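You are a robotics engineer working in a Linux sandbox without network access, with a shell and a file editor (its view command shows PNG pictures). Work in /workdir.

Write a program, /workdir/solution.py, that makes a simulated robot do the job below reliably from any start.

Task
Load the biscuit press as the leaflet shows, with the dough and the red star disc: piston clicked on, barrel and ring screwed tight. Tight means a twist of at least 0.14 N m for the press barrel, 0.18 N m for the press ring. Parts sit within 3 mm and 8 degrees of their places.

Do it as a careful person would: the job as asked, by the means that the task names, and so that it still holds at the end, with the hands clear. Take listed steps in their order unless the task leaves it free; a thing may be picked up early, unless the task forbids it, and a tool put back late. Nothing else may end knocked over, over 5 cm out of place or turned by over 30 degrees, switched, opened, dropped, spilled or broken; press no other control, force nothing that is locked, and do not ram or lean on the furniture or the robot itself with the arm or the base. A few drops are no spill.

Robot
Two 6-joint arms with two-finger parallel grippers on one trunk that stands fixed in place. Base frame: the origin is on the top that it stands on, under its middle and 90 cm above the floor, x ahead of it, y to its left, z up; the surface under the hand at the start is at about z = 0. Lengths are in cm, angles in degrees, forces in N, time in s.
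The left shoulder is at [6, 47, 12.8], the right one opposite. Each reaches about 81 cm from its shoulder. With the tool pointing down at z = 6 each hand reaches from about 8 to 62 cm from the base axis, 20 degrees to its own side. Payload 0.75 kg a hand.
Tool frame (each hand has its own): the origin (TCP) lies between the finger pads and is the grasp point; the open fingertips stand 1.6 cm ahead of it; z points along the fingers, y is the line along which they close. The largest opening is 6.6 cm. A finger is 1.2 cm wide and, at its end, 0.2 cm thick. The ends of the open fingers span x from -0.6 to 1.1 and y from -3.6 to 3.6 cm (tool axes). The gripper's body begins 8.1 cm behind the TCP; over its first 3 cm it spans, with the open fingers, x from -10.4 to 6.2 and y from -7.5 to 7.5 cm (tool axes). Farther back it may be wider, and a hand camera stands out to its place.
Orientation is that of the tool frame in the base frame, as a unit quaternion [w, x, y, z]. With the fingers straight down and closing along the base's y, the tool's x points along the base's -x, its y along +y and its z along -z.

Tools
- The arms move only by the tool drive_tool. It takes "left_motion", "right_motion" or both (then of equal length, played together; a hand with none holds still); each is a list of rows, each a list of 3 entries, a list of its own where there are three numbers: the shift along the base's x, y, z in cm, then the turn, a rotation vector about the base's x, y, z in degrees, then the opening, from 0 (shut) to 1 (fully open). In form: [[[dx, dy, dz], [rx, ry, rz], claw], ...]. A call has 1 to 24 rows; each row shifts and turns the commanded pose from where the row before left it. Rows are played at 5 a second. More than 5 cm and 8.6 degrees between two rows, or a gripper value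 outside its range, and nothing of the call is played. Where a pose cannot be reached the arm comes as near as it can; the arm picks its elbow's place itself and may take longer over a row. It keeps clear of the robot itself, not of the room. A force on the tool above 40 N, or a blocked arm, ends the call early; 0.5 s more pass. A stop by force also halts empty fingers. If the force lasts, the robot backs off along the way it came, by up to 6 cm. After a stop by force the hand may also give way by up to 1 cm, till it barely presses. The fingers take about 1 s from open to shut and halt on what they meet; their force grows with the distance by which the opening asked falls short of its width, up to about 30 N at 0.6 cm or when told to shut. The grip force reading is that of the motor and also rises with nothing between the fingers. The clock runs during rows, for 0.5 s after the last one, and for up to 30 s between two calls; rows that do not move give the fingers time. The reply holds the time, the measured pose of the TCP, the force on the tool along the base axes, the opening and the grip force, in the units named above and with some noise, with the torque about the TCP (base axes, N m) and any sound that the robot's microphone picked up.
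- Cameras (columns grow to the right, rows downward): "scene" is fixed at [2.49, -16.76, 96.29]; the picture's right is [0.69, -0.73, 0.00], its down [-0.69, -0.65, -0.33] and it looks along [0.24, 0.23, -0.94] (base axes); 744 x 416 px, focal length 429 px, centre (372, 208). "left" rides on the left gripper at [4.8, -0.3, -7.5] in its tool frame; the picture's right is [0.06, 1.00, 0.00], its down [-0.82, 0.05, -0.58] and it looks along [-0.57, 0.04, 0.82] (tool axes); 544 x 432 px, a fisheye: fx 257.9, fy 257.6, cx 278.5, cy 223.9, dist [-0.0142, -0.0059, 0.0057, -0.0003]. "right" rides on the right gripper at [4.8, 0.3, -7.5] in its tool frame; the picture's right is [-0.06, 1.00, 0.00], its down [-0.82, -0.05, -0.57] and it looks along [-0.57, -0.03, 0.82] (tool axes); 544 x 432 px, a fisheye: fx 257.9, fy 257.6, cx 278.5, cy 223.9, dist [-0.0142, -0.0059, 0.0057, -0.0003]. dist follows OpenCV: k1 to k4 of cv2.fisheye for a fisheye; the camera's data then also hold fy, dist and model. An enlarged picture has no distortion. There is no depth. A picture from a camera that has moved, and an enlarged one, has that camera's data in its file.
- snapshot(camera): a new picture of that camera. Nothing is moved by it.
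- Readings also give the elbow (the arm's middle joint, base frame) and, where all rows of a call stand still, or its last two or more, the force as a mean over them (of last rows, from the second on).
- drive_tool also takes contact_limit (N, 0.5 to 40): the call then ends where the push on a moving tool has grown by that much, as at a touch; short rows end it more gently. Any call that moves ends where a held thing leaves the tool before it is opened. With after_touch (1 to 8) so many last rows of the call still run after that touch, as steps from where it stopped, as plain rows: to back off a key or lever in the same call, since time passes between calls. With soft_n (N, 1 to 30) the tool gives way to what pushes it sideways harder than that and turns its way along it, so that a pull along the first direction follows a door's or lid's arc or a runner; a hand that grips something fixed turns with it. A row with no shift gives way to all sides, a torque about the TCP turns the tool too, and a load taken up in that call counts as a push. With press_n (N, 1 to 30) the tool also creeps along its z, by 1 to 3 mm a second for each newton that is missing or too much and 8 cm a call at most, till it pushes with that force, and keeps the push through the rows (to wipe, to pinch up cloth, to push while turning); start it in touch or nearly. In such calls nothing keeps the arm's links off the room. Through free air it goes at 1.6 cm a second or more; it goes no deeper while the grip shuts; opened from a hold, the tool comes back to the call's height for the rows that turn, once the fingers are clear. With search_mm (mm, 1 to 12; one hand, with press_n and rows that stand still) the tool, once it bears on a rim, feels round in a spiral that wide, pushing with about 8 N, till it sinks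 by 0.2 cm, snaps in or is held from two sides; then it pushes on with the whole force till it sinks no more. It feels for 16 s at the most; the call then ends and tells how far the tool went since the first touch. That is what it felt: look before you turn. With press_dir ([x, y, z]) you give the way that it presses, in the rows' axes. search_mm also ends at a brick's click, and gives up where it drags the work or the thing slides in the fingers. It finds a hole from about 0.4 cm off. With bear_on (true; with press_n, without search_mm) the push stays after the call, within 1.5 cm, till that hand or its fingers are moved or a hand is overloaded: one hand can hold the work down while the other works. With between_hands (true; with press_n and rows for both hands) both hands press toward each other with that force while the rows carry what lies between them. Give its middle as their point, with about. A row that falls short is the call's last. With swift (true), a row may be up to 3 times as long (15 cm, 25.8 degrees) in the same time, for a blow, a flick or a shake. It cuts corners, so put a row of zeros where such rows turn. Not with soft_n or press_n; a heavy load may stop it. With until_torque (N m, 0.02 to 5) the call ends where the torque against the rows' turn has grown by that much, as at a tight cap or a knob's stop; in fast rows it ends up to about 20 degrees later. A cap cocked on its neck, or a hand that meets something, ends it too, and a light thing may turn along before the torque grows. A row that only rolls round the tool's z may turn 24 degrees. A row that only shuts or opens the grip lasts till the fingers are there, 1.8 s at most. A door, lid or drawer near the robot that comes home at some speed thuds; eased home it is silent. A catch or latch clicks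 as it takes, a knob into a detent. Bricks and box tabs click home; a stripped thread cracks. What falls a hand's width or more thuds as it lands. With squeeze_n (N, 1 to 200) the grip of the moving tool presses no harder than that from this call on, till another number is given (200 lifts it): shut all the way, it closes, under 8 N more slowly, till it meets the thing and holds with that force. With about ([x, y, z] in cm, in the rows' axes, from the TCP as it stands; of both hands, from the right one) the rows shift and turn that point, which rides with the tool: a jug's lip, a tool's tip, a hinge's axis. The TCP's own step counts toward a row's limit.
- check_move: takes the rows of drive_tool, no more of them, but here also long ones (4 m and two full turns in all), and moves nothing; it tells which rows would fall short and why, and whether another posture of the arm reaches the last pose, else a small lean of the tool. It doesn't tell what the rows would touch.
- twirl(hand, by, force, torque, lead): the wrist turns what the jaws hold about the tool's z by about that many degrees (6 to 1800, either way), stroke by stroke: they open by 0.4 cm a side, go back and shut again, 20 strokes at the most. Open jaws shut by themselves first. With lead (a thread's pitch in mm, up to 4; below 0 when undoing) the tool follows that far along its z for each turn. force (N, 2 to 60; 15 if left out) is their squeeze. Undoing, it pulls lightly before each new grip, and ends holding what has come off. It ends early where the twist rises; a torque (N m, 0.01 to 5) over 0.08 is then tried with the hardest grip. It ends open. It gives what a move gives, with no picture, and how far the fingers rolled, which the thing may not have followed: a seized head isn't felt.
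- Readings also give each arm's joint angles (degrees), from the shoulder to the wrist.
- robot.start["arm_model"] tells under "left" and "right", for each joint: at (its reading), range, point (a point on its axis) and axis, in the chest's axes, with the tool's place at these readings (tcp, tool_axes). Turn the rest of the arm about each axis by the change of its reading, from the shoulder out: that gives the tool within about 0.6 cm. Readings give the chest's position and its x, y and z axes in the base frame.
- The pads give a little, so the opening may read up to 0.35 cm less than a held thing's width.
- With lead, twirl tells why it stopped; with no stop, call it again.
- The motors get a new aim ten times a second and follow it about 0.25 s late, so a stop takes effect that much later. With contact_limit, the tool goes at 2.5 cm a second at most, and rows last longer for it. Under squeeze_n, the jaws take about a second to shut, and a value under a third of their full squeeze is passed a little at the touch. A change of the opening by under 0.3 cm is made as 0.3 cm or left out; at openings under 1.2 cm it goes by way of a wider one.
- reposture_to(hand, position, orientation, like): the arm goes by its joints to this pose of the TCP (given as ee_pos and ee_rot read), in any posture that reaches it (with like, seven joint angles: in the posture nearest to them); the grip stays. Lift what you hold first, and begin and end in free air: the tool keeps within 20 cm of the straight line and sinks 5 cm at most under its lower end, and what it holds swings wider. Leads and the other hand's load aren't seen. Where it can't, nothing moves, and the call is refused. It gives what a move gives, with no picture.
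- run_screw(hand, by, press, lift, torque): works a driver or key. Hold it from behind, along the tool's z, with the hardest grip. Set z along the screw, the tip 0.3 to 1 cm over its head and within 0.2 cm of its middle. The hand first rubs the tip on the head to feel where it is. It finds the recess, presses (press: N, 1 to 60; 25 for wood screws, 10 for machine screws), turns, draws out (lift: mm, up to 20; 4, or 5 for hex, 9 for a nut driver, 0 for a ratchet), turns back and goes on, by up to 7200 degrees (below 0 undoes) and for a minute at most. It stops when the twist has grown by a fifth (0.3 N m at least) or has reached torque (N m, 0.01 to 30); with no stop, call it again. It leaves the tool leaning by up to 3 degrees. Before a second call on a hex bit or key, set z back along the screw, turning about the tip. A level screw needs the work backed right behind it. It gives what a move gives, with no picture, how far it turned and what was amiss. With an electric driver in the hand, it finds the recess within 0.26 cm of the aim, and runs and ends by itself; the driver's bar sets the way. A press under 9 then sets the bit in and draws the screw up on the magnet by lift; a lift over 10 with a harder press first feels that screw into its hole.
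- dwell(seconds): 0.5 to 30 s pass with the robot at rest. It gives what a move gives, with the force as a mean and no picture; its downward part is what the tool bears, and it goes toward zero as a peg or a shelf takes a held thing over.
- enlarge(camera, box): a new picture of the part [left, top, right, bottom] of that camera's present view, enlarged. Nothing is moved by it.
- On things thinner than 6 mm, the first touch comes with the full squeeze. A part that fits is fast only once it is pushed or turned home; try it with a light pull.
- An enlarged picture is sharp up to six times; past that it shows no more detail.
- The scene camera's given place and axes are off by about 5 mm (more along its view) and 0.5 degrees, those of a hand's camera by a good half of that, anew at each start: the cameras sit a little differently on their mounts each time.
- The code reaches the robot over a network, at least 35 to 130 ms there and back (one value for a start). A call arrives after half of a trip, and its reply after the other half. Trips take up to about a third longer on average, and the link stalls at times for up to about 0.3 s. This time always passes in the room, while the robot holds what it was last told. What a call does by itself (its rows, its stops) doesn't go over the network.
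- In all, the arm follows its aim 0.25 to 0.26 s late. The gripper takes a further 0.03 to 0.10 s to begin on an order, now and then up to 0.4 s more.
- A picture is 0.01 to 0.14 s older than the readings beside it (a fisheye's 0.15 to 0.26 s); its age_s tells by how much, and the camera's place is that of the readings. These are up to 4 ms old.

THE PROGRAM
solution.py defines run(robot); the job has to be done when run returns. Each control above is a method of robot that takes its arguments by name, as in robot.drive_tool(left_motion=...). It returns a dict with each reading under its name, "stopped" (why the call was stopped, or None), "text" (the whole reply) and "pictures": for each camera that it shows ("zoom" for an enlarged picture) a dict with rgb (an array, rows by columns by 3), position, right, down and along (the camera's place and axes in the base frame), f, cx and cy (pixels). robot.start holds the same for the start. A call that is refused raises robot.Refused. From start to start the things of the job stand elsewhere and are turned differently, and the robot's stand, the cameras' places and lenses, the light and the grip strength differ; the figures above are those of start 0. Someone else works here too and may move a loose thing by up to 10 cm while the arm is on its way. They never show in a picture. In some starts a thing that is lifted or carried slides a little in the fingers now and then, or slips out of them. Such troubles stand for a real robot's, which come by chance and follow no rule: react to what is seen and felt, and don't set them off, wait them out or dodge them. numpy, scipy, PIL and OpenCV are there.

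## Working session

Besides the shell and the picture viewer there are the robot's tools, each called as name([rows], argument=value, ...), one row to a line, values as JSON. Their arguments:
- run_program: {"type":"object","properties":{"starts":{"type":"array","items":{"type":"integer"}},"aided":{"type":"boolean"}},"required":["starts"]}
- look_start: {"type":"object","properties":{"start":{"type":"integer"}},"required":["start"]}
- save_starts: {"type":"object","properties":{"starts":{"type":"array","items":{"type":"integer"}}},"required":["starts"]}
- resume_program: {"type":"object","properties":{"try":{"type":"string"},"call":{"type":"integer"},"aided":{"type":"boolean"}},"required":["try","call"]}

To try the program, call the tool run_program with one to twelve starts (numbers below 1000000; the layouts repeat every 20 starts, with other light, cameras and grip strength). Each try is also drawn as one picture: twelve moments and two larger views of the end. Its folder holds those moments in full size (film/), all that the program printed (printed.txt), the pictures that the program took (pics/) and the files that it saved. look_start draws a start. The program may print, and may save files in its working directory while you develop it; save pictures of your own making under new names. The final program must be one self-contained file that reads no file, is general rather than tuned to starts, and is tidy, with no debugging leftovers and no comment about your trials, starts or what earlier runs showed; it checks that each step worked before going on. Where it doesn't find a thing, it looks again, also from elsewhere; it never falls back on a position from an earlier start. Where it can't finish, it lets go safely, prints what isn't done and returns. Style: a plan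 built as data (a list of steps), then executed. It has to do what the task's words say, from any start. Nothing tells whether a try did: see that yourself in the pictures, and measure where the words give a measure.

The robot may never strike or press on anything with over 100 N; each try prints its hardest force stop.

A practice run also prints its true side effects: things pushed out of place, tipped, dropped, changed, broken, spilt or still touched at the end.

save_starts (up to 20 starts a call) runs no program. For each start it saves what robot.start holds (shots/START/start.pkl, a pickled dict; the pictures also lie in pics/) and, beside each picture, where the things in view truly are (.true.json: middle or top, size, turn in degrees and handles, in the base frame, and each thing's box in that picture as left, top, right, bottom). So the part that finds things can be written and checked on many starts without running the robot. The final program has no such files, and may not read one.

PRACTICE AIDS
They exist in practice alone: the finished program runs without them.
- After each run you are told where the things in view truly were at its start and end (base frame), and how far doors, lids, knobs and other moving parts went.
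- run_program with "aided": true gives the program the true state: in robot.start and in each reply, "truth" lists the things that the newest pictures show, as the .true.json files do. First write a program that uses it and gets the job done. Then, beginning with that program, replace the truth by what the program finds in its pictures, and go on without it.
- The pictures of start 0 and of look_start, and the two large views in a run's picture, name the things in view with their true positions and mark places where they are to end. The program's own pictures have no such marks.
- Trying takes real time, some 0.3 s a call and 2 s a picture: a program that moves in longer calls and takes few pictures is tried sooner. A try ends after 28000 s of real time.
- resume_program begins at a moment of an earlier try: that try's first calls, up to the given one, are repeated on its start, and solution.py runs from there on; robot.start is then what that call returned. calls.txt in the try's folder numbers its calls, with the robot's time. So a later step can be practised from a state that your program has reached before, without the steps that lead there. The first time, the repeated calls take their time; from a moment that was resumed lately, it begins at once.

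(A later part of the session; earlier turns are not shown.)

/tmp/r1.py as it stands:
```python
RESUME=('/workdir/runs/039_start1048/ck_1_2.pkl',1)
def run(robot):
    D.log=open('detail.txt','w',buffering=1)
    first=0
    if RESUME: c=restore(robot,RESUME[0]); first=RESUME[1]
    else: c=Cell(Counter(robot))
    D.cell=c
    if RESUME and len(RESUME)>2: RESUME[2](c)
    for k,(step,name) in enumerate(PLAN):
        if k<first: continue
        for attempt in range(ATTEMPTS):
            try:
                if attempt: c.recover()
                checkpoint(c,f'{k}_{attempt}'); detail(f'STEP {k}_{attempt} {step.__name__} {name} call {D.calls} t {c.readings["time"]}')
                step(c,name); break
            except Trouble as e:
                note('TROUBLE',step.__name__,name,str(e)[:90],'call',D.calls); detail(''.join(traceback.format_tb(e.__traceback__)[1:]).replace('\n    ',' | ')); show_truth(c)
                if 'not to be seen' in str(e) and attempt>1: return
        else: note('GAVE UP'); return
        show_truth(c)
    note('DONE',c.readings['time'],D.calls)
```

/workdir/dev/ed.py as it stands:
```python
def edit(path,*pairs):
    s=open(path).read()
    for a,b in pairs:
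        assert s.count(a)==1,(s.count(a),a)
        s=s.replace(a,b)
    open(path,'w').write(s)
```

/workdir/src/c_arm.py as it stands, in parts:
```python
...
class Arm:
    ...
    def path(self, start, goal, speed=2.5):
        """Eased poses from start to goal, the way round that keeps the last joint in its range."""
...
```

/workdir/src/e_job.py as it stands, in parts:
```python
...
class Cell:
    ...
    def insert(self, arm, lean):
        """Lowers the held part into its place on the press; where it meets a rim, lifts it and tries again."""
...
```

```bash
cd /workdir && cat src/e_job.py | head -420
```

```text
# ----------------------------------------------------------------- the job

# floor: about how high its foot is at first; grip: the fingertips' height on it; width: the opening when it is held;
# squeeze: the grip's force; fall: how far it sinks when let go; rest and seat: its foot's height on the press after
# that and at the end; slack: how much higher it may seem without being caught on a rim; twist: what counts as tight.
Part = namedtuple("Part", "floor grip width squeeze fall rest seat slack twist")
FULL_SQUEEZE, SWIVEL_SQUEEZE = 200, 8
PARTS = {
    "head": Part(0.0, 4.3, 5.3, FULL_SQUEEZE, 0.0, 0.0, 0.0, None, None),
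    "barrel": Part(0.3, 10.2, 4.9, FULL_SQUEEZE, 0.0, 6.75, 6.0, 0.45, 0.14),
    "dough": Part(0.3, 6.6, 3.5, 4.5, 2.6, 9.3, 9.3, 0.7, None),
    "disc": Part(1.2, 0.55, 4.8, FULL_SQUEEZE, 0.25, 17.4, 17.4, 0.4, None),
    "ring": Part(0.3, 0.95, 5.65, FULL_SQUEEZE, 0.0, 17.7, 16.9, 0.45, 0.18),
    "piston": Part(0.3, 0.95, 4.05, FULL_SQUEEZE, 0.0, 7.7, 7.5, 0.55, None),
}
PITCH = 0.3
TURNING_GRIPS = {"piston": 1.25, "disc": 0.1, "ring": 1.2}  # the fingertips' height on a flat part that is overturned
DRAG = 2.3  # how far it is drawn, on its edge, to tip it over
LOADED_HEIGHT, TRAY_HEIGHT = 18.7, 1.4
LEANS = (0, 10, 18, 25, 31, 37, 43)
RAISING_LEANS, TURNING_LEANS = (56, 63, 70, 80, 90, 100), (-25, -31, -37, -65, -90)
OVER_LOW_THINGS, OVER_TALL_THINGS = 5.0, 15.0
BARRED = 100.0  # the cost of what cannot be done
ATTEMPTS = 8
VIEWS = [np.array([x, y, 0.0]) for x, y in [(24, 19), (24, -19), (22, 0), (34, 16), (34, -16), (15, 20), (15, -20),
                                             (33, -1), (26, 32), (26, -32), (17, -1), (39, 28), (39, -28)]]

Grip = namedtuple("Grip", "cost arm place yaw lean")


def gripping(place, height, yaw, lean=0.0):
    """The tool's pose for holding a part, with the fingertips' lowest corner at that height on it.

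    Fingers that come from the side reach a little past its middle.
    """
    slope = np.sin(np.radians(lean))
    pad = np.array([0.9 * max(0.0, slope), 0.0, Fingers.TIP - max(0.0, abs(lean) - 45) / 70])
    rotation, corner = hand_rotation(yaw, lean), Fingers.NEAR if lean > 0 else Fingers.FAR
    tool = Pose(place.p + (height + (corner - pad[0]) * slope) * UP - rotation @ pad, rotation)
    return tool.turned(swing(UP, place.axis), place.p)


def fingertips(tool):
    return tool.outward(np.array([[Fingers.NEAR, side * Arm.WIDEST / 2, Fingers.TIP] for side in (1, -1)]))


def carrying(grasp, foot, rotation):
    """The tool's pose, about so turned, that stands the held part upright with its foot at a point."""
    tool = Pose(np.zeros(3), rotation)
    part = tool * grasp
    return tool.turned(swing(part.axis, UP), part.p).shifted(foot - part.p)


def on_edge(name):
    """The frame in a flat part that is upright when it stands on its edge; the origin is where it will tip to."""
    return Pose(SHAPES[name].radius * np.array([-1.0, 0.0, 1.0]), turn([0.0, 90.0, 0.0]))


def peering(tool, name, lean):
    """A pose near this one from which the camera sees past the held part to where it goes.

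    What is under a long part in a leaning hand is out of the picture, so the hand then stands aside.
    """
    if name in ("barrel", "dough") and lean > 15:
        return tool * Pose([1.0, 6.0 * np.sign(tool.R[0, 1]), -4.5])
    return tool * Pose([-2.5, 0.0, -3.5])


class Cell:
    """The robot, what it knows of the things on the table, and the steps of the job."""

    def __init__(self, robot):
        self.robot, self.readings, self.estimates = robot, robot.start, Estimates()
        self.arms = [Arm(self, "left"), Arm(self, "right")]
        self.known = {}    # how the loose things whose places are known are turned; the head stands for the press
        self.lost = {}     # where to look first for the others
        self.spots = {}    # where each thing stood when it was first seen
        self.fitted = {}   # the heights of the parts on the press
        self.snags = []    # where the fingertips were when they met something
        self.tried = []    # the part, the arm and the lean of each try at putting a part on
        self.upturned = set()
        self.free_twist = {}
        self.snapped = False

    def order(self, control, **arguments):
        try:
            self.readings = getattr(self.robot, control)(**arguments)
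        except self.robot.Refused as reason:
            raise Trouble(str(reason))
        self.snapped |= "snap" in self.readings["text"]
        return self.readings["stopped"]

    # what stands where

    def shape(self, name):
        shape = UPTURNED[name] if name in self.upturned else SHAPES[name]
        for part, z in self.fitted.items() if name == "head" else ():
            shape = shape.under(SHAPES[part], z, centred=part != "dough")
        return shape

    def held_shape(self, arm):
        shape = self.shape(arm.held)
        soft = PARTS[arm.held].squeeze < FULL_SQUEEZE
        return Squashed(shape, (arm.opening() + 0.07) / (2 * shape.radius)) if soft else shape

    def grip_height(self, name):
        return TURNING_GRIPS[name] if name in TURNING_GRIPS and self.overturned(name) else PARTS[name].grip

    def place(self, name):
        return Pose(self.estimates[name], self.known[name])

    def overturned(self, name):
        return name in self.upturned or lies(self.place(name))

    def remember(self, name, pose, spread):
        flat = tilt_of(pose) < 6
        self.known[name] = np.eye(3) if flat else turn(swing(UP, pose.axis))
        middle = self.shape(name).middle
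        foot = pose.at(middle) - middle * self.known[name][:, 2]
        if name == "head" and flat:
            self.estimates.reset(name, foot * [1, 1, 0], [spread, spread, 0.02])
        else:
            self.estimates.reset(name, foot, [spread] * 3)

    def lose(self, name):
        self.lost[name] = self.estimates[name]
        del self.known[name]
        return Trouble(f"the {name} is not where it was")

    def farthest(self):
        """How far ahead the parts stood at the most. The leaflet stands some way beyond."""
        return max(spot[0] for spot in self.spots.values())

    def horizon(self):
        """How far ahead parts are sought. Once all have been seen, the pictures on the leaflet are left out."""
        return self.farthest() + 13 if len(self.spots) == len(PARTS) else np.inf

    def on_press(self, z):
        return self.place("head").at(z)

    def things(self, but=()):
        return [(self.shape(name), self.place(name)) for name in self.known if name not in but]

    def gaps(self, arm, tools, but=()):
        """How near the hand and what it holds come to each thing, at these poses."""
        body = HAND if arm.held is None else np.vstack([HAND, arm.grasp.outward(self.shape(arm.held).corners)])
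        points = np.vstack([tool.outward(body) for tool in tools])
        things = self.things(but) + [(MAST, Pose(np.zeros(3)))]
        return np.array([shape.distance(place.inward(points)) for shape, place in things])

    # looking

    def blockers(self, arm, tool, but=()):
        held = [(self.held_shape(arm), tool * arm.grasp)] if arm.held and arm.held not in but else []
        return [(Fingers(arm.opening()), tool)] + held + self.things(but)

    def measure(self, arm, name, shape, guess, reach, tilt):
        """Fits a shape to an enlarged picture of the place where it is thought to be.

        Where that is not clear, it may be nearer or farther, and a loose part may lie askew.
        """
        camera, tool = arm.photograph(guess.outward(shape.corners), reach + 0.5)
        spread = [reach, reach, max(0.3, reach / 2), tilt, tilt, tilt]
        middle = guess.at(shape.middle)
        guesses = [guess.shifted(share * reach * unit(middle - camera.pose.p)) for share in (0, 0.7, -0.7)]
        guesses += [guess.turned(guess.R @ vector, middle) for vector in circle(16, 0, 6) if name != "head"]
        return find_shape(camera, shape, guesses, reach, spread, self.blockers(arm, tool(), but=[name])), camera, tool

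    def learn(self, arm, name, fit, camera, tool):
        """Takes from a fit both the thing's place and what is off in the arm."""
        middle, seen = self.shape(name).middle, camera.pose.inverse() * fit.pose

        def misfit():
            pose = tool() * arm.true_mount() * seen
            return np.r_[pose.at(middle) - self.estimates[name] - middle * UP, swing(UP, pose.axis)[:2]]

        noise = fit.covariance[:5, :5] + np.diag([0.015, 0.015, 0.03, 0.15, 0.15]) ** 2
        for _ in range(2):
            if self.estimates.update(misfit, noise, gate=5):
                self.known[name] = np.eye(3)
                return
            self.estimates.loosen(name, [1.0, 1.0, 0.0 if name == "head" else 0.7])
        self.remember(name, fit.pose, 0.5)

    def sight(self, arm, name, reach):
        """Looks closely at a thing whose place is about known."""
        place = self.place(name)
        fit, camera, tool = self.measure(arm, name, self.shape(name), place, reach, free_turn(place))
        if fit.match < GOOD_MATCH:
            raise self.lose(name)
        self.learn(arm, name, fit, camera, tool)

    def sight_top(self, arm):
        """The pose of the press as its top shows it; the top is what the next part has to meet."""
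        press = self.shape("head")
        fit = self.measure(arm, "head", press.top(5.7), self.place("head"), 0.5, 0.5)[0]
        if fit.match < GOOD_MATCH:
            raise self.lose("head")
        return Pose(fit.pose.at(press.height) - press.height * UP)

    def sight_on_press(self, arm, name, z):
        """Fits the topmost part of the press. Gives the fit and its foot's height."""
        shape, own = SHAPES[name].top(3.2), name if name == "dough" else "head"
        fit = self.measure(arm, own, shape, Pose(self.on_press(z)), 0.7, 4)[0]
        return fit, fit.pose.at(shape.height)[2] - shape.height - self.on_press(0)[2]

    def check_grip(self, arm):
        """Makes sure that the part is held, and tells whether it was seen how it sits in the fingers."""
        if not self.holds(arm):
            raise Trouble(f"the {arm.held} is not held as it should be")
        shape, hand = self.held_shape(arm), arm.pose()
        camera, tool = arm.photograph((hand * arm.grasp).outward(shape.corners), 1.5)
        guesses = [tool() * arm.grasp.turned([0, a, 0], Fingers.TIP * UP) for a in (0, 10, -10, 20, -20, 32, -32)]
        blockers = self.blockers(arm, tool(), but=[arm.held])
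        fit = find_shape(camera, shape, guesses, 1.0, [0.7, 0.7, 0.5, 4, 4, 1], blockers)
        if fit.match > GOOD_MATCH:
            arm.grasp = tool().inverse() * fit.pose
        return fit.match > GOOD_MATCH

    def holds(self, arm):
        return arm.held is not None and abs(arm.opening() - PARTS[arm.held].width) < 0.5

    def missing(self):
        return [name for name in PARTS if name not in self.known and name not in self.fitted]

    def find_all(self, but=None):
        """Looks from one place after another till every loose thing is found. One of them may stay missing."""
        views = [self.lost[name] * [1, 1, 0] for name in self.missing() if name in self.lost]
        views += sorted(VIEWS, key=lambda view: length(view - views[0])) if views else VIEWS
        for view in views:
            if self.missing() and view[0] < self.horizon() - 5:
                self.survey(view)
        for name in self.missing():
            if name != but:
                raise Trouble(f"the {name} is not to be seen")

    def survey(self, view):
        """Seeks the missing things round a point; what seems to be there is checked from another side."""
        arm = min(self.arms, key=lambda arm: length(view - arm.shoulder))
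        poses = [Pose(view, hand_rotation(arm.facing(view), lean)) * Pose([-1.8, 0, -27]) for lean in LEANS]
        pairs = [[pose * Pose([0, aside, 0]) for aside in (3, -3)] for pose in poses if arm.stretch(pose) < 56]
        pair = next((pair for pair in pairs if self.gaps(arm, pair).min() > 2 and arm.reaches(*pair)), None)
        if pair is None:
            return
        self.travel(arm, pair[0])
        camera, tool = arm.photograph()
        survey = Survey(camera, self.blockers(arm, tool()))
        guesses = [(name, camera.pose.inverse() * guess, z)
                   for name in self.missing() for guess, z in self.candidates(survey, name)]
        if guesses:
            arm.move(pair[1])
        for name, seen, z in guesses:
            if name in self.missing():
                self.confirm(arm, name, tool() * arm.true_mount() * seen, z)

    def candidates(self, survey, name):
        """Where a thing seems to be in a wide picture. One that was lost may have fallen over."""
        self.upturned.discard(name)
        shape, points = self.shape(name), survey.in_view[survey.in_view[:, 0] < self.horizon()]
        paints = PAINTS[name][:1] if name == "head" and self.fitted else PAINTS[name]
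        standing = [Pose(point + PARTS[name].floor * UP) for point in points]
        found = survey.candidates(shape, paints, standing)
        if name in self.lost and name in UPTURNED:
            found += survey.candidates(UPTURNED[name], paints[-1:], standing)
        if name in self.lost and name in SIDE_PAINTS:
            lying = [Pose(point + (shape.radius + 0.5) * UP - shape.height / 2 * axis, turn(swing(UP, axis)))
                     for point in points for axis in circle(1, 0, 48)]
            found += survey.candidates(shape, SIDE_PAINTS[name], lying)
        return found

    def shows_underside(self, arm, name, guess):
        shape = UPTURNED[name]
        fit, camera, _ = self.measure(arm, name, shape, guess, 0.8, free_turn(guess))
        telltale = fit_edges(camera, Round(shape.solids, shape.rings[:1], []), fit.pose, [0.03] * 6, widths=(1.5, 1))
        return fit.match > 0.58 and telltale.match > 0.3

    def confirm(self, arm, name, guess, z):
        """Takes a sighting for true if it holds from this side too. A mere picture of the thing would seem to move."""
        self.upturned.discard(name)
        if name in self.lost and name in UPTURNED and self.shows_underside(arm, name, guess):
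            self.upturned.add(name)
        shape = self.shape(name)
        fit, camera, tool = self.measure(arm, name, shape, guess, 0.8, free_turn(guess))
        moved = fit.pose.at(shape.middle) - guess.at(shape.middle)
        stays = length(np.cross(moved, unit(guess.at(shape.middle) - camera.pose.p))) < 0.6 + shape.height / 10
        if stays and fit.match - 0.15 * length(moved) > 0.53 and fit.seen > 0.7 and abs(fit.pose.p[2] - z) < 2.5:
            self.known[name] = np.eye(3)
            self.estimates.reset(name, np.r_[fit.pose.p[:2], z], [3.0, 3.0, 0.02 + z / 2])
            self.learn(arm, name, fit, camera, tool)
            self.spots.setdefault(name, self.estimates[name])

    # getting about

    def travel(self, arm, goal):
        """Goes to a pose by a way that clears the things, once the other arm has made room."""
        for other in self.arms:
            if other is not arm and not other.bent_up():
                self.park(other)
        self.go(arm, goal)

    def go(self, arm, goal):
        """Takes the lowest way that clears the things, and the press wherever it may be; swerves round the mast."""
        start, ways = arm.pose(), []
        least = min(start.p[2], goal.p[2])
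        if length((goal.p - start.p)[:2]) > 6 or length(swing(start.axis, goal.axis)) > 45:
            unseen = 0.0 if "head" in self.known else self.shape("head").height + 2
            hang, over = (length(arm.grasp.p), OVER_LOW_THINGS) if arm.held else (Fingers.TIP, OVER_TALL_THINGS)
            least = max(least, hang + max(over, unseen))
        enough = np.minimum(2.5, self.gaps(arm, [goal]) - 0.3)
        for swerve, height in product((0, 4, 8), least + 1.5 * np.arange(14)):
            way = [arm.lifted(pose.shifted(outward * unit(pose.p * [1, 1, 0])), height)
                   for pose, outward in ((start, 0), (start, swerve), (goal, swerve), (goal, 0))]
            poses = [pose for leg in zip(way, way[1:]) for pose in arm.path(*leg)]
            shortfall = np.maximum(enough - self.gaps(arm, poses), 0).sum()
            shortfall += max(0.0, max(map(arm.stretch, poses)) - arm.REACH - 0.5)
            ways.append((shortfall + (height + 2 * swerve) / 100, way))
            if shortfall == 0:
                break
        arm.move(*min(ways, key=lambda way: way[0])[1], goal)

    def park(self, arm):
        spot = np.array([24.0, np.sign(arm.shoulder[1]) * 37.0, 26.0])
        goal = Pose(spot, hand_rotation(arm.facing(spot)))
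        if arm.bent_up():
            back = self.from_the_side(arm, 9)
            arm.move(back.raised(arm.pose().p[2] - back.p[2]), back.raised(14), speed=1.5)
            arm.bend_wrist(goal, 90)
        elif length(arm.pose().p - spot) > 4:
            self.go(arm, goal)

    def upright_arm(self):
        """The arm that best reaches over the press with its hand upright."""
        top = Pose(self.on_press(self.shape("head").height))
        tools = {arm: gripping(top, 2, arm.facing(top.p)) for arm in self.arms if not arm.bent_up()}
        arm = min(tools, key=lambda arm: arm.stretch(tools[arm]))
        if not arm.reaches(tools[arm]):
            raise Trouble("the press is out of reach")
        return arm

    def hover(self, top, aside=0):
        """Brings the nearer hand upright over the press, above a height. Gives the arm and its yaw."""
        arm = self.upright_arm()
        yaw = arm.facing(self.on_press(0)) + aside
        self.travel(arm, gripping(Pose(self.on_press(top)), 2, yaw))
        return arm, yaw

    # choosing

    def approach(self, name, place, yaw, lean):
        """The way in to a grip: high above, near, just above, and the grip itself."""
        tool = gripping(place, self.grip_height(name), yaw, lean)
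        depth = place.outward(self.shape(name).corners)[:, 2].max() - fingertips(tool)[:, 2].min()
        near = tool.raised(depth + 2.5)
        back = max(3.0, (OVER_TALL_THINGS - near.at(Fingers.TIP)[2]) / -near.axis[2])
        return near.shifted(-back * near.axis), near, tool.raised(depth + 1.0), tool

    def hindrance(self, arm, tools, but=()):
        """What speaks against these poses: a stretched or folded arm, things or trays close by, the leaflet's side."""
        x, _, z = np.vstack([tool.outward(HAND) for tool in tools]).T
        beyond = (x - 0.3 * z).max() - self.farthest()
        strain = max(max(stretch - 55.5, 3 * (20 - stretch)) for stretch in map(arm.stretch, tools))
        over_trays = min(tool.outward(HAND[HAND[:, 2] < -6])[:, 2].min() for tool in tools) - TRAY_HEIGHT
        gap = min(self.gaps(arm, tools, but).min(), 2 * over_trays)
        return max(0.0, strain) + max(0.0, beyond - 7) + 3 * max(0.0, 2.2 - gap) + BARRED * (gap < 0.2)

    def best_grip(self, name, grips):
        """Chooses among grips, each with the cost that it has later on. Jaws that close on a level clear most."""
        options = []
        for cost, arm, place, yaw, lean in grips:
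            tools = self.approach(name, place, yaw, lean)
            cost += self.hindrance(arm, tools, [name, "head"] if place.p[2] > 5 else [name]) + arm.stretch(tools[3]) / 4
            cost += sum(max(0.0, 6 - 1.5 * length(tip - snag)) for tip in fingertips(tools[3]) for snag in self.snags)
            cost += 15 * abs(tools[3].R[2, 1])
            options.append((Grip(cost, arm, place, yaw, lean), tools))
        for grip, tools in sorted(options, key=lambda option: option[0].cost):
            if grip.cost < BARRED and grip.arm.reaches(tools[0], tools[3]):
                return grip
        raise Trouble(f"no way to take the {name} and bring it to its place")

    def plan_transfer(self, name, foot):
        """Chooses the grip for bringing a standing part's foot to a point."""
        place, grips = self.place(name), []
        for arm, lean in product(self.arms, LEANS):
            tool = gripping(Pose(foot), PARTS[name].grip, arm.facing(foot), lean)
            tools = tool.raised(1.5), peering(tool, name, lean)
            cost = lean / 10 + max(0.0, max(map(arm.stretch, tools)) - 55.5) + self.tried.count((name, arm, lean))
            if arm.reaches(*tools):
                grips += [Grip(cost + abs(aside) / 100, arm, place, arm.facing(place.p) + aside, lean)
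                          for aside in range(-150, 151, 15)]
        return self.best_grip(name, grips)

    def plan_raising(self, name):
        """Chooses the grip for standing up a part that lies. The dough may stand on either end."""
        places, grips = [self.place(name)], []
        if name == "dough":
            places.append(Pose(places[0].at(SHAPES[name].height), turn(swing(UP, -places[0].axis))))
        for arm, lean in product(self.arms, RAISING_LEANS):
            grasp = gripping(Pose(np.zeros(3)), PARTS[name].grip, 0, lean).inverse()
            cost = self.stance(arm, name, grasp, self.spots[name])[0]
            grips += [Grip(cost, arm, place, heading(place.axis) + roll, lean)
                      for place in places for roll in (0, -20, 20)]
        return self.best_grip(name, grips)

    def plan_turning(self, name):
        """Chooses the grip for standing a flat part on its edge where it is."""
        place, grips = self.place(name), []
        for arm, lean in product(self.arms, TURNING_LEANS):
            grasp = gripping(Pose(np.zeros(3)), self.grip_height(name), 0, lean).inverse() * on_edge(name)
            cost = self.stance(arm, name, grasp, place.p * [1, 1, 0], DRAG)[0]
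            grips += [Grip(cost, arm, place, yaw, lean) for yaw in range(0, 360, 15)]
        return self.best_grip(name, grips)

    def stance(self, arm, name, grasp, foot, drag=0.0):
        """The cost and the yaw of the best way to stand a part, so held, on a spot and to draw it on from there."""
        options = []
        for aside in range(-135, 136, 15):
            yaw = arm.facing(foot) + aside
            tool = carrying(grasp, foot, hand_rotation(yaw))
            tools = tool, tool.raised(7), tool.shifted(-drag * (tool * grasp).R[:, 0])
            cost = abs(aside) / 100 + self.hindrance(arm, tools, [name]) + BARRED * (not arm.reaches(*tools))
```

```bash
cd /workdir && sed -n 420,780p src/e_job.py
```

```text
            cost = abs(aside) / 100 + self.hindrance(arm, tools, [name]) + BARRED * (not arm.reaches(*tools))
            options.append((cost, yaw))
        return min(options)

    def awkwardness(self, foot):
        """How far the loaded press would be out of easy reach there, or too near the mast for a turning hand."""
        stretch = min(arm.stretch(gripping(Pose(foot), LOADED_HEIGHT + 2, 0)) for arm in self.arms)
        return max(0.0, stretch - 56.5) + max(0.0, 15.3 - length(foot[:2]))

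    # handling

    def take(self, name, grip):
        arm = grip.arm

        def way():
            return self.approach(name, self.place(name), grip.yaw, grip.lean)

        self.travel(arm, way()[0])
        self.sight(arm, name, 1.5)
        arm.move(way()[1], speed=1.5)
        arm.descend(way()[2], within=0.15)
        self.sight(arm, name, 0.7)
        if arm.descend(way()[3], stride=0.4) < 0.45:
            arm.ease_off()
            arm.set_opening(0, PARTS[name].squeeze)
        if arm.opening() > PARTS[name].width + 0.25:
            self.snags += list(fingertips(arm.pose()))
            raise Trouble(f"the fingers met something at the {name}")
        place = self.place(name) * Pose(np.zeros(3), turn(grip.yaw * UP))
        arm.held, arm.grasp = name, arm.pose().inverse() * place
        self.lose(name)
        for _ in range(9):
            arm.rise(1.5)
            self.check_grip(arm)
            if not lies(place) or (arm.pose() * arm.grasp).p[2] > OVER_LOW_THINGS:
                break

    def set_down(self, arm, foot):
        """Stands the held part on a spot."""
        name = arm.held
        rotation = hand_rotation(self.stance(arm, name, arm.grasp, foot)[1])
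        if lies(arm.pose() * arm.grasp):
            self.travel(arm, Pose(foot + (length(arm.grasp.p) + OVER_LOW_THINGS) * UP, rotation))
        self.travel(arm, carrying(arm.grasp, foot + 2 * UP, rotation))
        self.check_grip(arm)
        arm.descend(carrying(arm.grasp, foot - 0.3 * UP, rotation), arm.grasp.p, 0.2, stride=0.4)
        self.remember(name, Pose(foot), 0.7)
        self.let_go(arm, self.shape(name).height - self.grip_height(name) + 1.0)
        self.sight(arm, name, 1.0)

    def stand_up(self, name):
        grip = self.plan_raising(name)
        self.remember(name, grip.place, 0.5)
        self.take(name, grip)
        self.set_down(grip.arm, self.spots[name])

    def turn_over(self, name):
        """Stands a flat part on its edge and draws it on, so that it swivels in the fingers and tips over."""
        grip = self.plan_turning(name)
        arm, foot = grip.arm, grip.place.p * [1, 1, 0]
        self.take(name, grip)
        grasp = arm.grasp * on_edge(name)
        goal = carrying(grasp, foot, hand_rotation(self.stance(arm, name, grasp, foot, DRAG)[1]))
        self.travel(arm, arm.pose().raised(OVER_LOW_THINGS))
        self.travel(arm, goal.raised(OVER_LOW_THINGS))
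        arm.descend(goal.raised(-1), within=0.3, stride=0.4)
        arm.held = None
        arm.set_opening(0, SWIVEL_SQUEEZE)
        arm.draw(DRAG * (goal * arm.grasp).axis, 10.0)
        self.let_go(arm, 4)
        self.find_all()
        if self.overturned(name):
            raise Trouble(f"the {name} is not the right way up")

    def let_go(self, arm, clear):
        """Opens the hand and lifts it by that much."""
        arm.ease_off()
        arm.set_opening(arm.WIDEST)
        arm.held = None
        arm.rise(clear)

    def insert(self, arm, lean):
        """Lowers the held part into its place on the press; where it meets a rim, lifts it and tries again."""
        mouth = self.shape("head").height
        rotation = hand_rotation(arm.facing(self.on_press(0)), lean)

        def outlook():
            return peering(carrying(arm.grasp, self.on_press(mouth), rotation), arm.held, lean)

        self.travel(arm, outlook().raised(1))
        self.sight(arm, "head", 1.5)
        for miss in [np.zeros(3)] * 3 + list(circle(0.12, 0, 4)):
            arm.descend(outlook().raised(-1), within=0.3)
            self.check_grip(arm)
            entered = self.enter(arm, self.sight_top(arm).shifted(miss), rotation)
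            self.estimates.loosen("head", [0.2, 0.2, 0])
            if entered or not self.withdraw(arm):
                return
            arm.move(outlook(), speed=1)
            self.sight(arm, "head", 0.8)
        raise Trouble(f"the {arm.held} does not go into its place")

    def enter(self, arm, press, rotation):
        """Tells whether the held part went all the way down. A soft grip hides a touch, so it is watched too."""
        part, mouth = PARTS[arm.held], self.shape("head").height

        def lower(z, within, stride):
            return arm.descend(carrying(arm.grasp, press.at(z), rotation), arm.grasp.p, within, stride) < part.slack

        lower(mouth + 0.35, 0.06, 3.0)
        if part.squeeze < FULL_SQUEEZE:
            if not (lower(mouth - 0.9, 0.2, 0.35) and self.check_grip(arm)):
                return False
            foot = press.inward((arm.pose() * arm.grasp).p)
            if length(foot[:2]) > 0.6 or foot[2] > mouth - 0.4:
                return False
        for _ in range(3):
            if lower(part.rest + part.fall, 0.3, 0.35):
                return True
            arm.ease_off()
        return False

    def withdraw(self, arm):
        """Lifts the held part off the press. If the press comes along, the part is on; it is then lowered again."""
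        arm.ease_off()
        low, press, place = arm.pose(), self.shape("head"), self.place("head")
        lift = max(1.0, press.height + 1 - (low * arm.grasp).p[2])
        arm.rise(lift)
        self.check_grip(arm)
        stays, rises = (self.measure(arm, "head", press, place.raised(z), 0.4, 2)[0] for z in (0, lift))
        if rises.match < stays.match or rises.pose.p[2] < place.p[2] + lift / 2:
            return True
        arm.descend(low, within=0.3, stride=0.4)
        return False

    def sits(self, arm, name):
        """Tells whether a part is in its place on the press, and gives its pose if it shows there at all."""
        part = PARTS[name]
        fit, z = self.sight_on_press(arm, name, part.rest)
        there = fit.match > GOOD_MATCH and z > part.seat - 0.3
        if there and z < part.rest + part.slack and tilt_of(fit.pose) < 5:
            self.fitted[name] = part.rest
        return name in self.fitted, fit.pose if there else None

    def come_over(self, name, aside):
        """Brings a hand close over the top of the press. Gives the arm, its yaw and the press's pose."""
        self.find_all()
        top = self.shape("head").height
        arm, yaw = self.hover(top, aside)
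        self.sight(arm, "head", 1.2)
        arm.descend(gripping(Pose(self.on_press(top)), 0.7, yaw), within=0.15)
        fit, z = self.sight_on_press(arm, name, self.fitted[name])
        if fit.match > GOOD_MATCH:
            self.fitted[name] = float(np.clip(z, PARTS[name].seat, PARTS[name].rest))
        return arm, yaw, self.sight_top(arm)

    def grip_to_turn(self, name):
        arm, yaw, press = self.come_over(name, 158)
        if arm.descend(gripping(press, self.fitted[name] + PARTS[name].grip, yaw), within=0.08, stride=0.4) > 0.45:
            raise Trouble(f"the fingers met something at the {name}")
        arm.set_opening(0)
        self.estimates.loosen("head", [0.5, 0.5, 0])
        if abs(arm.opening() - PARTS[name].width) > 0.3:
            raise Trouble(f"the {name} is not held as it should be")
        return arm, press.p

    def from_the_side(self, arm, back):
        """The pose of a level hand that is so far from holding the barrel."""
        foot = self.on_press(0)
        return gripping(Pose(foot), 10.5, arm.facing(foot), 86) * Pose([0, 0, -back])

    def steady(self, arm):
        """Takes hold of the barrel from the side."""
        for each in self.arms:
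            self.park(each)
        arm.bend_wrist(self.from_the_side(arm, 9).raised(14), -60)
        arm.move(self.from_the_side(arm, 9))
        for reach, way in ((2.0, (7, 5.5, 4.5)), (0.8, (3.5, 2.5, 1.5, 0.7, 0, 0))):
            self.sight(arm, "head", reach)
            for back in way:
                arm.step(self.from_the_side(arm, back))
        arm.set_opening(0)
        self.estimates.loosen("head", [0.3, 0.3, 0])
        if abs(arm.opening() - PARTS["barrel"].width) > 0.3:
            raise Trouble("the barrel is not held as it should be")

    def leave_press(self, arm):
        arm.ease_off()
        self.remember("head", Pose(arm.pose().at(1.0)), 0.4)
        self.let_go(arm, self.on_press(self.shape("head").height)[2] + 0.7 - arm.pose().at(Fingers.TIP)[2])

    # the steps

    def calibrate(self, _):
        for arm in sorted(self.arms, key=lambda arm: abs(arm.pose().p[1])):
            self.park(arm)
            for shift, least_match in zip(circle(5, 0, 4), (0.9, 0.87, 0.84, 0.78)):
                if arm.calibrate_mount(least_match):
                    break
                arm.move(arm.pose().shifted(shift))
            else:
                raise Trouble(f"the {arm.side} fingers do not show clearly")

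    def stand(self, name):
        """Sees that the head stands where a hand can work over it; if not, sets it a little way off."""
        self.find_all()
        first = self.spots[name]
        spots = first + np.vstack([circle(radius, 0, 16) for radius in (0, 1.4, 2.8)])
        spot = min(spots, key=lambda spot: self.awkwardness(spot) + length(spot - first) / 10)
        if self.awkwardness(self.on_press(0)) > self.awkwardness(spot) + 0.7:
            grip = self.plan_transfer(name, spot)
            self.take(name, grip)
            self.set_down(grip.arm, spot)

    def put_on(self, name):
        part, height = PARTS[name], SHAPES[name].height
        self.find_all(but=name)
        if name not in self.known:
            arm, _ = self.hover(max(part.rest + height, self.shape("head").height))
            self.sight(arm, "head", 1.2)
            sits, pose = self.sits(arm, name)
            if sits:
                return
            if pose is None:
                raise Trouble(f"the {name} is not to be seen")
            self.remember(name, pose, 0.3)
        if self.overturned(name):
            (self.turn_over if name in UPTURNED else self.stand_up)(name)
        grip = self.plan_transfer(name, self.on_press(self.shape("head").height))
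        self.take(name, grip)
        self.tried.append((name, grip.arm, grip.lean))
        self.insert(grip.arm, grip.lean)
        self.lost[name] = self.on_press(0)
        self.let_go(grip.arm, height - part.grip + 1.0)
        if not self.sits(grip.arm, name)[0]:
            raise Trouble(f"the {name} does not sit right")

    def click(self, name):
        arm, yaw, press = self.come_over(name, 0)
        arm.set_opening(2.4)
        goal = gripping(press, self.shape("head").height, yaw) * Pose([-0.3, 0, 0])
        arm.descend(goal.raised(0.2), within=0.08)
        for _ in range(20):
            if self.snapped or arm.bearing() > 31:
                break
            arm.bear(goal.p, 40)
        self.estimates.loosen("head", [0.5, 0.5, 0])
        arm.ease_off()
        arm.rise(1.0)
        arm.set_opening(arm.WIDEST)
        if not self.snapped:
            raise Trouble(f"the {name} did not click")
        self.fitted[name] = PARTS[name].seat

    def screw(self, name):
        """Runs a part down its thread. The hand bears on it, so that the table's friction holds the press."""
        part, twists = PARTS[name], []
        for _ in range(7):
            arm, spot = self.grip_to_turn(name)
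            seated, left = False, self.fitted[name] - part.seat
            while arm.roll() < 128 and not seated:
                stopped = arm.bear(spot, 6 if left > 0.12 else 10, 40, until_torque=0.1)
                twists.append(arm.twist())
                left -= PITCH * 40 / 360
                seated = stopped or twists[-1] > np.median(twists) + 0.12 or left < -0.15
            self.fitted[name] = part.seat + max(left, 0.0)
            self.leave_press(arm)
            if seated and self.sight_on_press(arm, name, self.fitted[name])[1] < part.seat + 0.2:
                self.fitted[name], self.free_twist[name] = part.seat, float(np.clip(np.median(twists), 0.03, 0.12))
                return
        raise Trouble(f"the {name} does not run down its thread")

    def tighten(self, name, most=22.0, angle=4.0):
        """Turns on in small steps till the twist is well over what counts as tight.

        It bears down with that force at most, and less where the pads begin to slide down the part.
        """
        part = PARTS[name]
        arm, spot = self.grip_to_turn(name)
        lowest = arm.pose().p[2] - min(2.5, part.grip - 0.4)
        force, best = min(most, 15.0), 0.0
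        for _ in range(50):
            height = arm.pose().p[2]
            arm.bear(spot, force, angle if arm.bearing() > force - 7 else 0)
            force = min(most, force + (1.0 if arm.pose().p[2] > height - 0.12 else -1.5))
            if arm.twist() - self.free_twist[name] > part.twist:
                best = max(best, arm.steady_twist() - self.free_twist[name])
            if best > 1.8 * part.twist or arm.pose().p[2] < lowest:
                break
        self.leave_press(arm)
        if best < part.twist + 0.06:
            raise Trouble(f"the {name} is not tight")

    def hold_and_tighten(self, name):
        self.find_all()
        self.steady(next(arm for arm in self.arms if arm is not self.upright_arm()))
        self.tighten(name, most=7.0, angle=1.0)

    def clear_away(self, _):
        for arm in sorted(self.arms, key=Arm.bent_up):
            arm.set_opening(arm.WIDEST)
            self.park(arm)

    def recover(self):
        """After trouble: sets down what is held, and gets the hands open and clear."""
        for arm in sorted(self.arms, key=Arm.bent_up):
            if self.holds(arm):
                self.set_down(arm, self.spots[arm.held])
            elif arm.bent_up():
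                self.clear_away("hands")
            elif arm.claw < 1 or arm.bearing() > arm.TOUCH:
                if arm.held:
                    self.lost[arm.held] = arm.pose().p
                self.let_go(arm, 3)


PLAN = [
    (Cell.calibrate, "cameras"),
    (Cell.stand, "head"),
    (Cell.put_on, "piston"),
    (Cell.click, "piston"),
    (Cell.stand, "head"),
    (Cell.put_on, "barrel"),
    (Cell.screw, "barrel"),
    (Cell.tighten, "barrel"),
    (Cell.put_on, "dough"),
    (Cell.put_on, "disc"),
    (Cell.put_on, "ring"),
    (Cell.screw, "ring"),
    (Cell.hold_and_tighten, "ring"),
    (Cell.clear_away, "hands"),
]


def title(step, name):
    return f"{step.__name__.replace('_', ' ')} the {name}"


def carry_out(cell, step, name):
    """Tries a step till it has worked, and tells whether it has."""
    for attempt in range(ATTEMPTS):
        try:
            if attempt:
                cell.recover()
            step(cell, name)
            return True
        except Trouble as trouble:
            print(f"{title(step, name)}: {trouble}")
    return False


def run(robot):
    cell = Cell(robot)
    for number, (step, name) in enumerate(PLAN):
        if not carry_out(cell, step, name):
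            with suppress(Trouble):
                cell.recover()
                cell.clear_away("hands")
            print("Not done:", ", ".join(title(*rest) for rest in PLAN[number:]))
            return
    print("The press is loaded.")
```

```bash
cd /workdir && cat src/c_arm.py; cat exp/r1.py; cat dev/ed.py
```

```text
# ----------------------------------------------------------- the estimates

class Estimates:
    """A Kalman filter for what is off in each arm and its camera, and for where the parts stand."""

    def __init__(self):
        self.values, self.covariance, self.slots = np.zeros(0), np.zeros((0, 0)), {}

    def __getitem__(self, name):
        return self.values[self.slots[name]]

    def reset(self, name, values, spread):
        if name not in self.slots:
            self.slots[name] = len(self.values) + np.arange(len(values))
            self.values = np.r_[self.values, values]
            self.covariance = np.pad(self.covariance, (0, len(values)))
        slot = self.slots[name]
        self.values[slot] = values
        self.covariance[slot, :] = self.covariance[:, slot] = 0
        self.loosen(name, spread)

    def loosen(self, name, spread):
        slot = self.slots[name]
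        self.covariance[slot, slot] += np.square(spread)

    def update(self, misfit, noise, gate=np.inf):
        """Makes misfit() small. Beyond the gate nothing changes; tells if the measurement was taken."""
        before = self.values.copy()
        for attempt in range(3):
            now = misfit()
            rates = np.zeros((len(now), len(before)))
            for k in range(len(before)):
                self.values[k] += 1e-4
                rates[:, k] = (misfit() - now) * 1e4
                self.values[k] -= 1e-4
            expected = rates @ self.covariance @ rates.T + noise
            if attempt == 0 and now @ np.linalg.solve(expected, now) > gate ** 2:
                return False
            gain = np.linalg.solve(expected, rates @ self.covariance).T
            self.values = before - gain @ (now - rates @ (self.values - before))
        self.covariance = self.covariance - gain @ expected @ gain.T
        return True


# ------------------------------------------------------------------ an arm

class Arm:
    """One arm with its gripper and camera. Poses are true ones, as far as the estimates tell."""

    JOINTS = [0, 1, 3, 4, 5, 6]
    WIDEST = 6.6
    REACH = 59.0  # from the shoulder to the wrist
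    TOUCH = 8.0   # a bearing that the joints' friction alone does not give

    def __init__(self, cell, side):
        self.cell, self.side, self.estimates = cell, side, cell.estimates
        model = cell.robot.start["arm_model"][side]
        chest = np.array(cell.robot.start["chest position"])
        self.zero = np.array(model["at"])[self.JOINTS]
        self.ranges = np.array(model["range"])[self.JOINTS]
        self.points = np.array(model["point"])[self.JOINTS] + chest
        self.axes = unit(np.array(model["axis"])[self.JOINTS])
        self.home = self.read_pose()
        self.shoulder, self.wrist = self.points[1], self.home.inward(self.points[4])
        self.sense = np.sign(self.axes[5] @ self.home.axis)
        self.lens = cell.robot.start["pictures"][side]
        self.mount = self.home.inverse() * Camera(self.lens).pose
        self.estimates.reset(side + " joints", np.zeros(6), [1.0, 0.7, 0.7, 2.0, 2.0, 2.5])
        self.estimates.reset(side + " base", np.zeros(3), [0.4, 0.4, 0.4])
        self.estimates.reset(side + " mount", np.zeros(6), [0.3, 0.3, 0.4, 0.25, 0.25, 0.25])
        self.looked_from = self.joints()
        self.sag = np.zeros(2)
        self.claw = 1.0
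        self.held, self.grasp = None, None

    # readings

    def reading(self, name):
        return self.cell.readings[f"{self.side}_{name}"]

    def read_pose(self):
        w, x, y, z = self.reading("ee_rot")
        return Pose(self.reading("ee_pos"), Rotation.from_quat([x, y, z, w]).as_matrix())

    def joints(self):
        return np.array(self.reading("joint angles"))[self.JOINTS]

    def opening(self):
        return self.reading("grip_width")

    def bent_up(self):
        return self.joints()[4] < 0

    def roll(self):
        """The last joint's angle; it grows clockwise as seen from behind the hand."""
        return self.sense * self.joints()[5]

    def bearing(self):
        """How hard the tool bears down. The shoulder's torque tells that with the least friction in it."""
        points, axes, tool = self.chain(self.joints())
        torque = np.cross(axes[1], points[4] - points[1]) @ self.reading("ft_force")
        return float(torque / (np.cross(axes[1], tool.p - points[1]) @ UP))

    def twist(self):
        """How hard the tool twists clockwise, with the last joint's friction in it."""
        return float(-self.read_pose().axis @ self.reading("torque"))

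    def steady_twist(self):
        twists = [self.twist()]
        for _ in range(2):
            self.cell.order("dwell", seconds=0.5)
            twists.append(self.twist())
        return float(np.mean(twists))

    # kinematics

    def chain(self, joints):
        """The joints' points and axes, and the tool's pose, at these readings."""
        link, points, axes = Pose(np.zeros(3)), [], []
        for point, axis, angle in zip(self.points, self.axes, joints - self.zero):
            points.append(link.outward(point))
            axes.append(link.R @ axis)
            link = link.turned(axes[-1] * angle, points[-1])
        return np.array(points), np.array(axes), link * self.home

    def stretch(self, pose):
        return length(pose.outward(self.wrist) - self.shoulder)

    def lifted(self, pose, height):
        """The pose brought up to that height, or as near to it as the arm reaches."""
        offset = pose.outward(self.wrist) - self.shoulder
        headroom = np.sqrt(max(0.0, self.REACH ** 2 - offset[:2] @ offset[:2])) - offset[2]
        return pose.raised(max(0.0, min(height - pose.p[2], headroom)))

    def facing(self, point):
        """The yaw at which the hand's camera faces the shoulder from this point."""
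        return heading(point - self.shoulder)

    def posture(self, goal):
        """The joint angles for a pose, or None where it is out of easy reach."""
        if self.stretch(goal) > self.REACH:
            return None
        joints = self.zero.copy()
        for _ in range(20):
            points, axes, tool = self.chain(joints)
            error = np.r_[goal.p - tool.p, swing(tool.axis, goal.axis)]
            if length(error) < 0.2:
                joints[5] = wrap(joints[5] + self.sense * turn_vector(tool.R.T @ goal.R)[2])
                room = np.minimum(joints - self.ranges[:, 0], self.ranges[:, 1] - joints)
                return joints if room.min() > 3 and abs(joints[3]) < 85 and joints[4] > 20 else None
            rates = np.c_[np.radians(np.cross(axes, tool.p - points)), axes - np.outer(axes @ tool.axis, tool.axis)]
            step = np.linalg.lstsq(rates[:5].T, error, rcond=None)[0]
            joints[:5] += step * min(1.0, 20 / np.abs(step).max())
        return None

    def reaches(self, *goals):
        return all(self.posture(goal) is not None for goal in goals)

    def corrected(self, read, chain):
        for point, axis, error in list(zip(chain[0], chain[1], self.estimates[self.side + " joints"]))[::-1]:
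            read = read.turned(axis * error, point)
        return read.shifted(self.estimates[self.side + " base"])

    def pose(self):
        return self.corrected(self.read_pose(), self.chain(self.joints()))

    def true_mount(self):
        error = self.estimates[self.side + " mount"]
        return Pose(self.mount.p + error[:3], turn(error[3:]) @ self.mount.R)

    # looking

    def photograph(self, points=None, margin=0.0):
        """A picture, enlarged round the points if given, and a function for the tool's pose in it."""
        if points is None:
            picture = self.cell.robot.snapshot(camera=self.side)["pictures"][self.side]
        else:
            lens = Camera(self.lens, self.pose() * self.true_mount())
            pixels = np.clip(lens.pixels(points), 0, lens.size)
            half = np.ptp(pixels, axis=0).max() / 2 + margin * lens.f[0] / length(points.mean(0) - lens.pose.p)
            half = np.clip(half, 46, 150)
            middle = np.clip((pixels.min(0) + pixels.max(0)) / 2, half, lens.size - half)
            box = [float(v) for v in np.r_[middle - half, middle + half]]
            picture = self.cell.robot.enlarge(camera=self.side, box=box)["pictures"]["zoom"]
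        camera = Camera(picture)
        read, chain = camera.pose * self.mount.inverse(), self.chain(self.joints())
        travel = np.abs(self.joints() - self.looked_from)
        self.estimates.loosen(self.side + " joints", 0.01 + 0.003 * np.minimum(travel, 40))
        self.looked_from = self.joints()
        camera.pose = self.corrected(read, chain) * self.true_mount()
        return camera, lambda: self.corrected(read, chain)

    def calibrate_mount(self, least_match):
        """Finds how the camera sits on the hand from where the open fingers show; tells if that worked."""
        fingers = Fingers(self.opening())
        camera, tool = self.photograph(self.pose().outward(fingers.corners), 0.2)
        guesses = [tool().shifted(depth * camera.pose.axis) for depth in (0, 0.5, -0.5, 1, -1)]
        fit = find_shape(camera, fingers, guesses, 0.8, [0.4, 0.4, 0.5, 0.25, 0.25, 0.25], enough=0.92)
        seen = camera.pose.inverse() * fit.pose
        tips = np.array([[0.3, y, Fingers.TIP] for y in (-3.3, 3.3)])
        return fit.match > least_match and self.estimates.update(
            lambda: ((self.true_mount() * seen).outward(tips) - tips).ravel(), 0.025 ** 2 * np.eye(6), gate=6)

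    # moving

    def play(self, twists, **options):
        """Shifts and turns the tool, a row for each twist. Tells whether a torque limit stopped it."""
        askew = turn(swing(self.pose().axis, self.read_pose().axis))
        rows = [[twist[:3].tolist(), (askew @ twist[3:]).tolist(), self.claw] for twist in twists]
        for first in range(0, len(rows), 24):
            stopped = self.cell.order("drive_tool", **{self.side + "_motion": rows[first:first + 24]}, **options)
            if stopped and "until_torque" in options and "torque" in stopped:
                return True
            if stopped:
                raise Trouble(stopped)
        return False

    def path(self, start, goal, speed=2.5):
        """Eased poses from start to goal, the way round that keeps the last joint in its range."""
        tip = swing(start.axis, goal.axis)
        spin = turn_vector((turn(tip) @ start.R).T @ goal.R)[2]
        final = self.roll() + spin + wrap(self.facing(goal.p) - self.facing(start.p))
        spin += wrap(final) - final
        shift = goal.p - start.p
        count = int(np.ceil(max(length(shift) / speed, (length(tip) + abs(spin)) / 5.2, 1e-6)))
        share = np.linspace(0, 1, count + 1)
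        share = share * share * (3 - 2 * share)
        return [Pose(start.p + s * shift, turn(s * tip) @ start.R @ turn(s * spin * UP)) for s in share]

    def within(self, goal, distance):
        twist = self.pose().twist_to(goal)
        return length(twist[:3]) < distance and length(twist[3:]) < 4 * distance

    def move(self, *goals, speed=2.5):
        """Goes through poses in straight lines. Each has to be reached before the next is begun."""
        for goal in goals:
            for allowed in (0.4, 1.5, 1.5):
                if not self.within(goal, allowed):
                    poses = self.path(self.pose(), goal, speed)
                    self.play([a.twist_to(b) for a, b in zip(poses, poses[1:])] + [np.zeros(6)])
            if not self.within(goal, 2.0):
                raise Trouble(f"the {self.side} arm does not get where it should")

    def bend_wrist(self, goal, bend):
        """Goes by the joints to a pose in free air, with the wrist bent down (above 0) or up."""
        x, y, z, w = Rotation.from_matrix(goal.R).as_quat()
        like = list(self.reading("joint angles"))
        like[4:] = 0.0, bend, 0.0
        self.cell.order("reposture_to", hand=self.side, position=goal.p.tolist(), orientation=[w, x, y, z], like=like)
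        if not self.within(goal, 3.0):
            raise Trouble(f"the {self.side} arm does not get where it should")

    def step(self, goal, pace=2.0, **options):
        twist = self.pose().twist_to(goal)
        count = int(np.ceil(max(length(twist[:3]) / 0.4, length(twist[3:]) / pace, 1)))
        return self.play([twist / count] * count, **options)

    def descend(self, goal, point=UP, within=0.1, stride=3.0):
        """Comes straight down to a pose in steps, each of which mends what is off to the side.

        The joints' friction then acts one way only. point: the place on the tool that has to be true.
        Ends at a touch. Tells how much higher than the goal the tool is.
        """
        tries = 5
        for _ in range(60):
            pose = self.pose()
            off = pose.outward(point) - goal.outward(point)
            true = length(off[:2]) < within and length(swing(pose.axis, goal.axis)) < 12 * within
            tries -= off[2] < 0.1
            if (off[2] < 0.1 and true) or tries < 0 or self.bearing() > self.TOUCH:
                break
            down = np.clip(off[2], 0, np.clip(off[2] / 2, 0.3, stride))
            self.step(goal.raised(max(off[2], -0.3) - down))
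        return off[2]

    def rise(self, height):
        """Goes straight up in steps, each of which mends what is off to the side."""
        goal = self.pose().raised(height)
        for _ in range(30):
            rest = goal.p[2] - self.pose().p[2]
            if rest < 0.15:
                break
            self.step(goal.raised(-max(rest - 0.5, 0)))

    def bear(self, spot, force, angle=0.0, **options):
        """One step with the hand upright over a spot: nearer to bearing with a force, and round by an angle.

        The hand hangs a little under its command. It is turned about the commanded axis, so that it does not wobble;
        what wobble is left tells how that axis lies.
        """
        pose = self.pose()
        lift = np.clip((self.bearing() - force) / 16, -0.4, 0.4) - PITCH * angle / 360
        twist = np.r_[0.3 * (spot - pose.p)[:2], lift, 0.6 * swing(pose.axis, -UP) + angle * unit(np.r_[self.sag, -1])]
        count = int(np.ceil(max(length(twist[3:]) / 8.2, 1)))
        stopped = self.play([twist / count] * count, **options)
        if angle > 30 and not stopped:
            wobble = self.pose().axis[:2] - 0.4 * pose.axis[:2]
            self.sag += 0.5 * np.linalg.solve(turn(-angle * UP)[:2, :2] - np.eye(2), wobble)
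        return stopped

    def draw(self, shift, force):
        """Goes along a level line in small steps, bearing down with about a force."""
        start = self.pose()
        for share in np.linspace(0.1, 1, 10):
            height = self.pose().p[2] - start.p[2] + np.clip((self.bearing() - force) / 12, -0.35, 0.2)
            self.step(start.shifted(share * shift).raised(max(height, -1.2)))

    def ease_off(self):
        """Takes the push off what the tool bears on."""
        pose = self.pose()
        for count in range(12):
            if self.bearing() < (2 if count else 5.5):
                break
            self.step(pose.raised(self.pose().p[2] - pose.p[2] + min(0.4, 0.1 + self.bearing() / 20)))

    def set_opening(self, opening, squeeze=200):
        self.claw = float(np.clip(opening / self.WIDEST, 0, 1))
        self.play([np.zeros(6)] * 3, squeeze_n=squeeze)


RESUME=None
def run(robot):
    D.log=open('detail.txt','w',buffering=1)
    first=0
    if RESUME: c=restore(robot,RESUME[0]); first=RESUME[1]
    else: c=Cell(Counter(robot))
    D.cell=c
    if RESUME and len(RESUME)>2: RESUME[2](c)
    for k,(step,name) in enumerate(PLAN):
        if k<first: continue
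        for attempt in range(ATTEMPTS):
            try:
                if attempt: c.recover()
                checkpoint(c,f'{k}_{attempt}'); detail(f'STEP {k}_{attempt} {step.__name__} {name} call {D.calls} t {c.readings["time"]}')
                step(c,name); break
            except Trouble as e:
                note('TROUBLE',step.__name__,name,str(e)[:90],'call',D.calls); detail(''.join(traceback.format_tb(e.__traceback__)[1:]).replace('\n    ',' | ')); show_truth(c)
                if 'not to be seen' in str(e) and attempt>1: return
        else: note('GAVE UP'); return
        show_truth(c)
    note('DONE',c.readings['time'],D.calls)
def edit(path,*pairs):
    s=open(path).read()
    for a,b in pairs:
        assert s.count(a)==1,(s.count(a),a)
        s=s.replace(a,b)
    open(path,'w').write(s)
```

```bash
cd /workdir && python3 - <<'E'
import sys; sys.path.insert(0,'dev')
from ed import edit
edit('src/e_job.py',('TURNING_GRIPS = {"piston": 1.25, "disc": 0.1, "ring": 1.2}','TURNING_GRIPS = {"piston": 1.1, "disc": 0.1, "ring": 1.15}'))
E
mkdir -p old/c9a && cp src/*.py old/c9a/ && ./build.sh exp/dbg.py exp/drop.py exp/r1.py && echo built
```

```text
built
```

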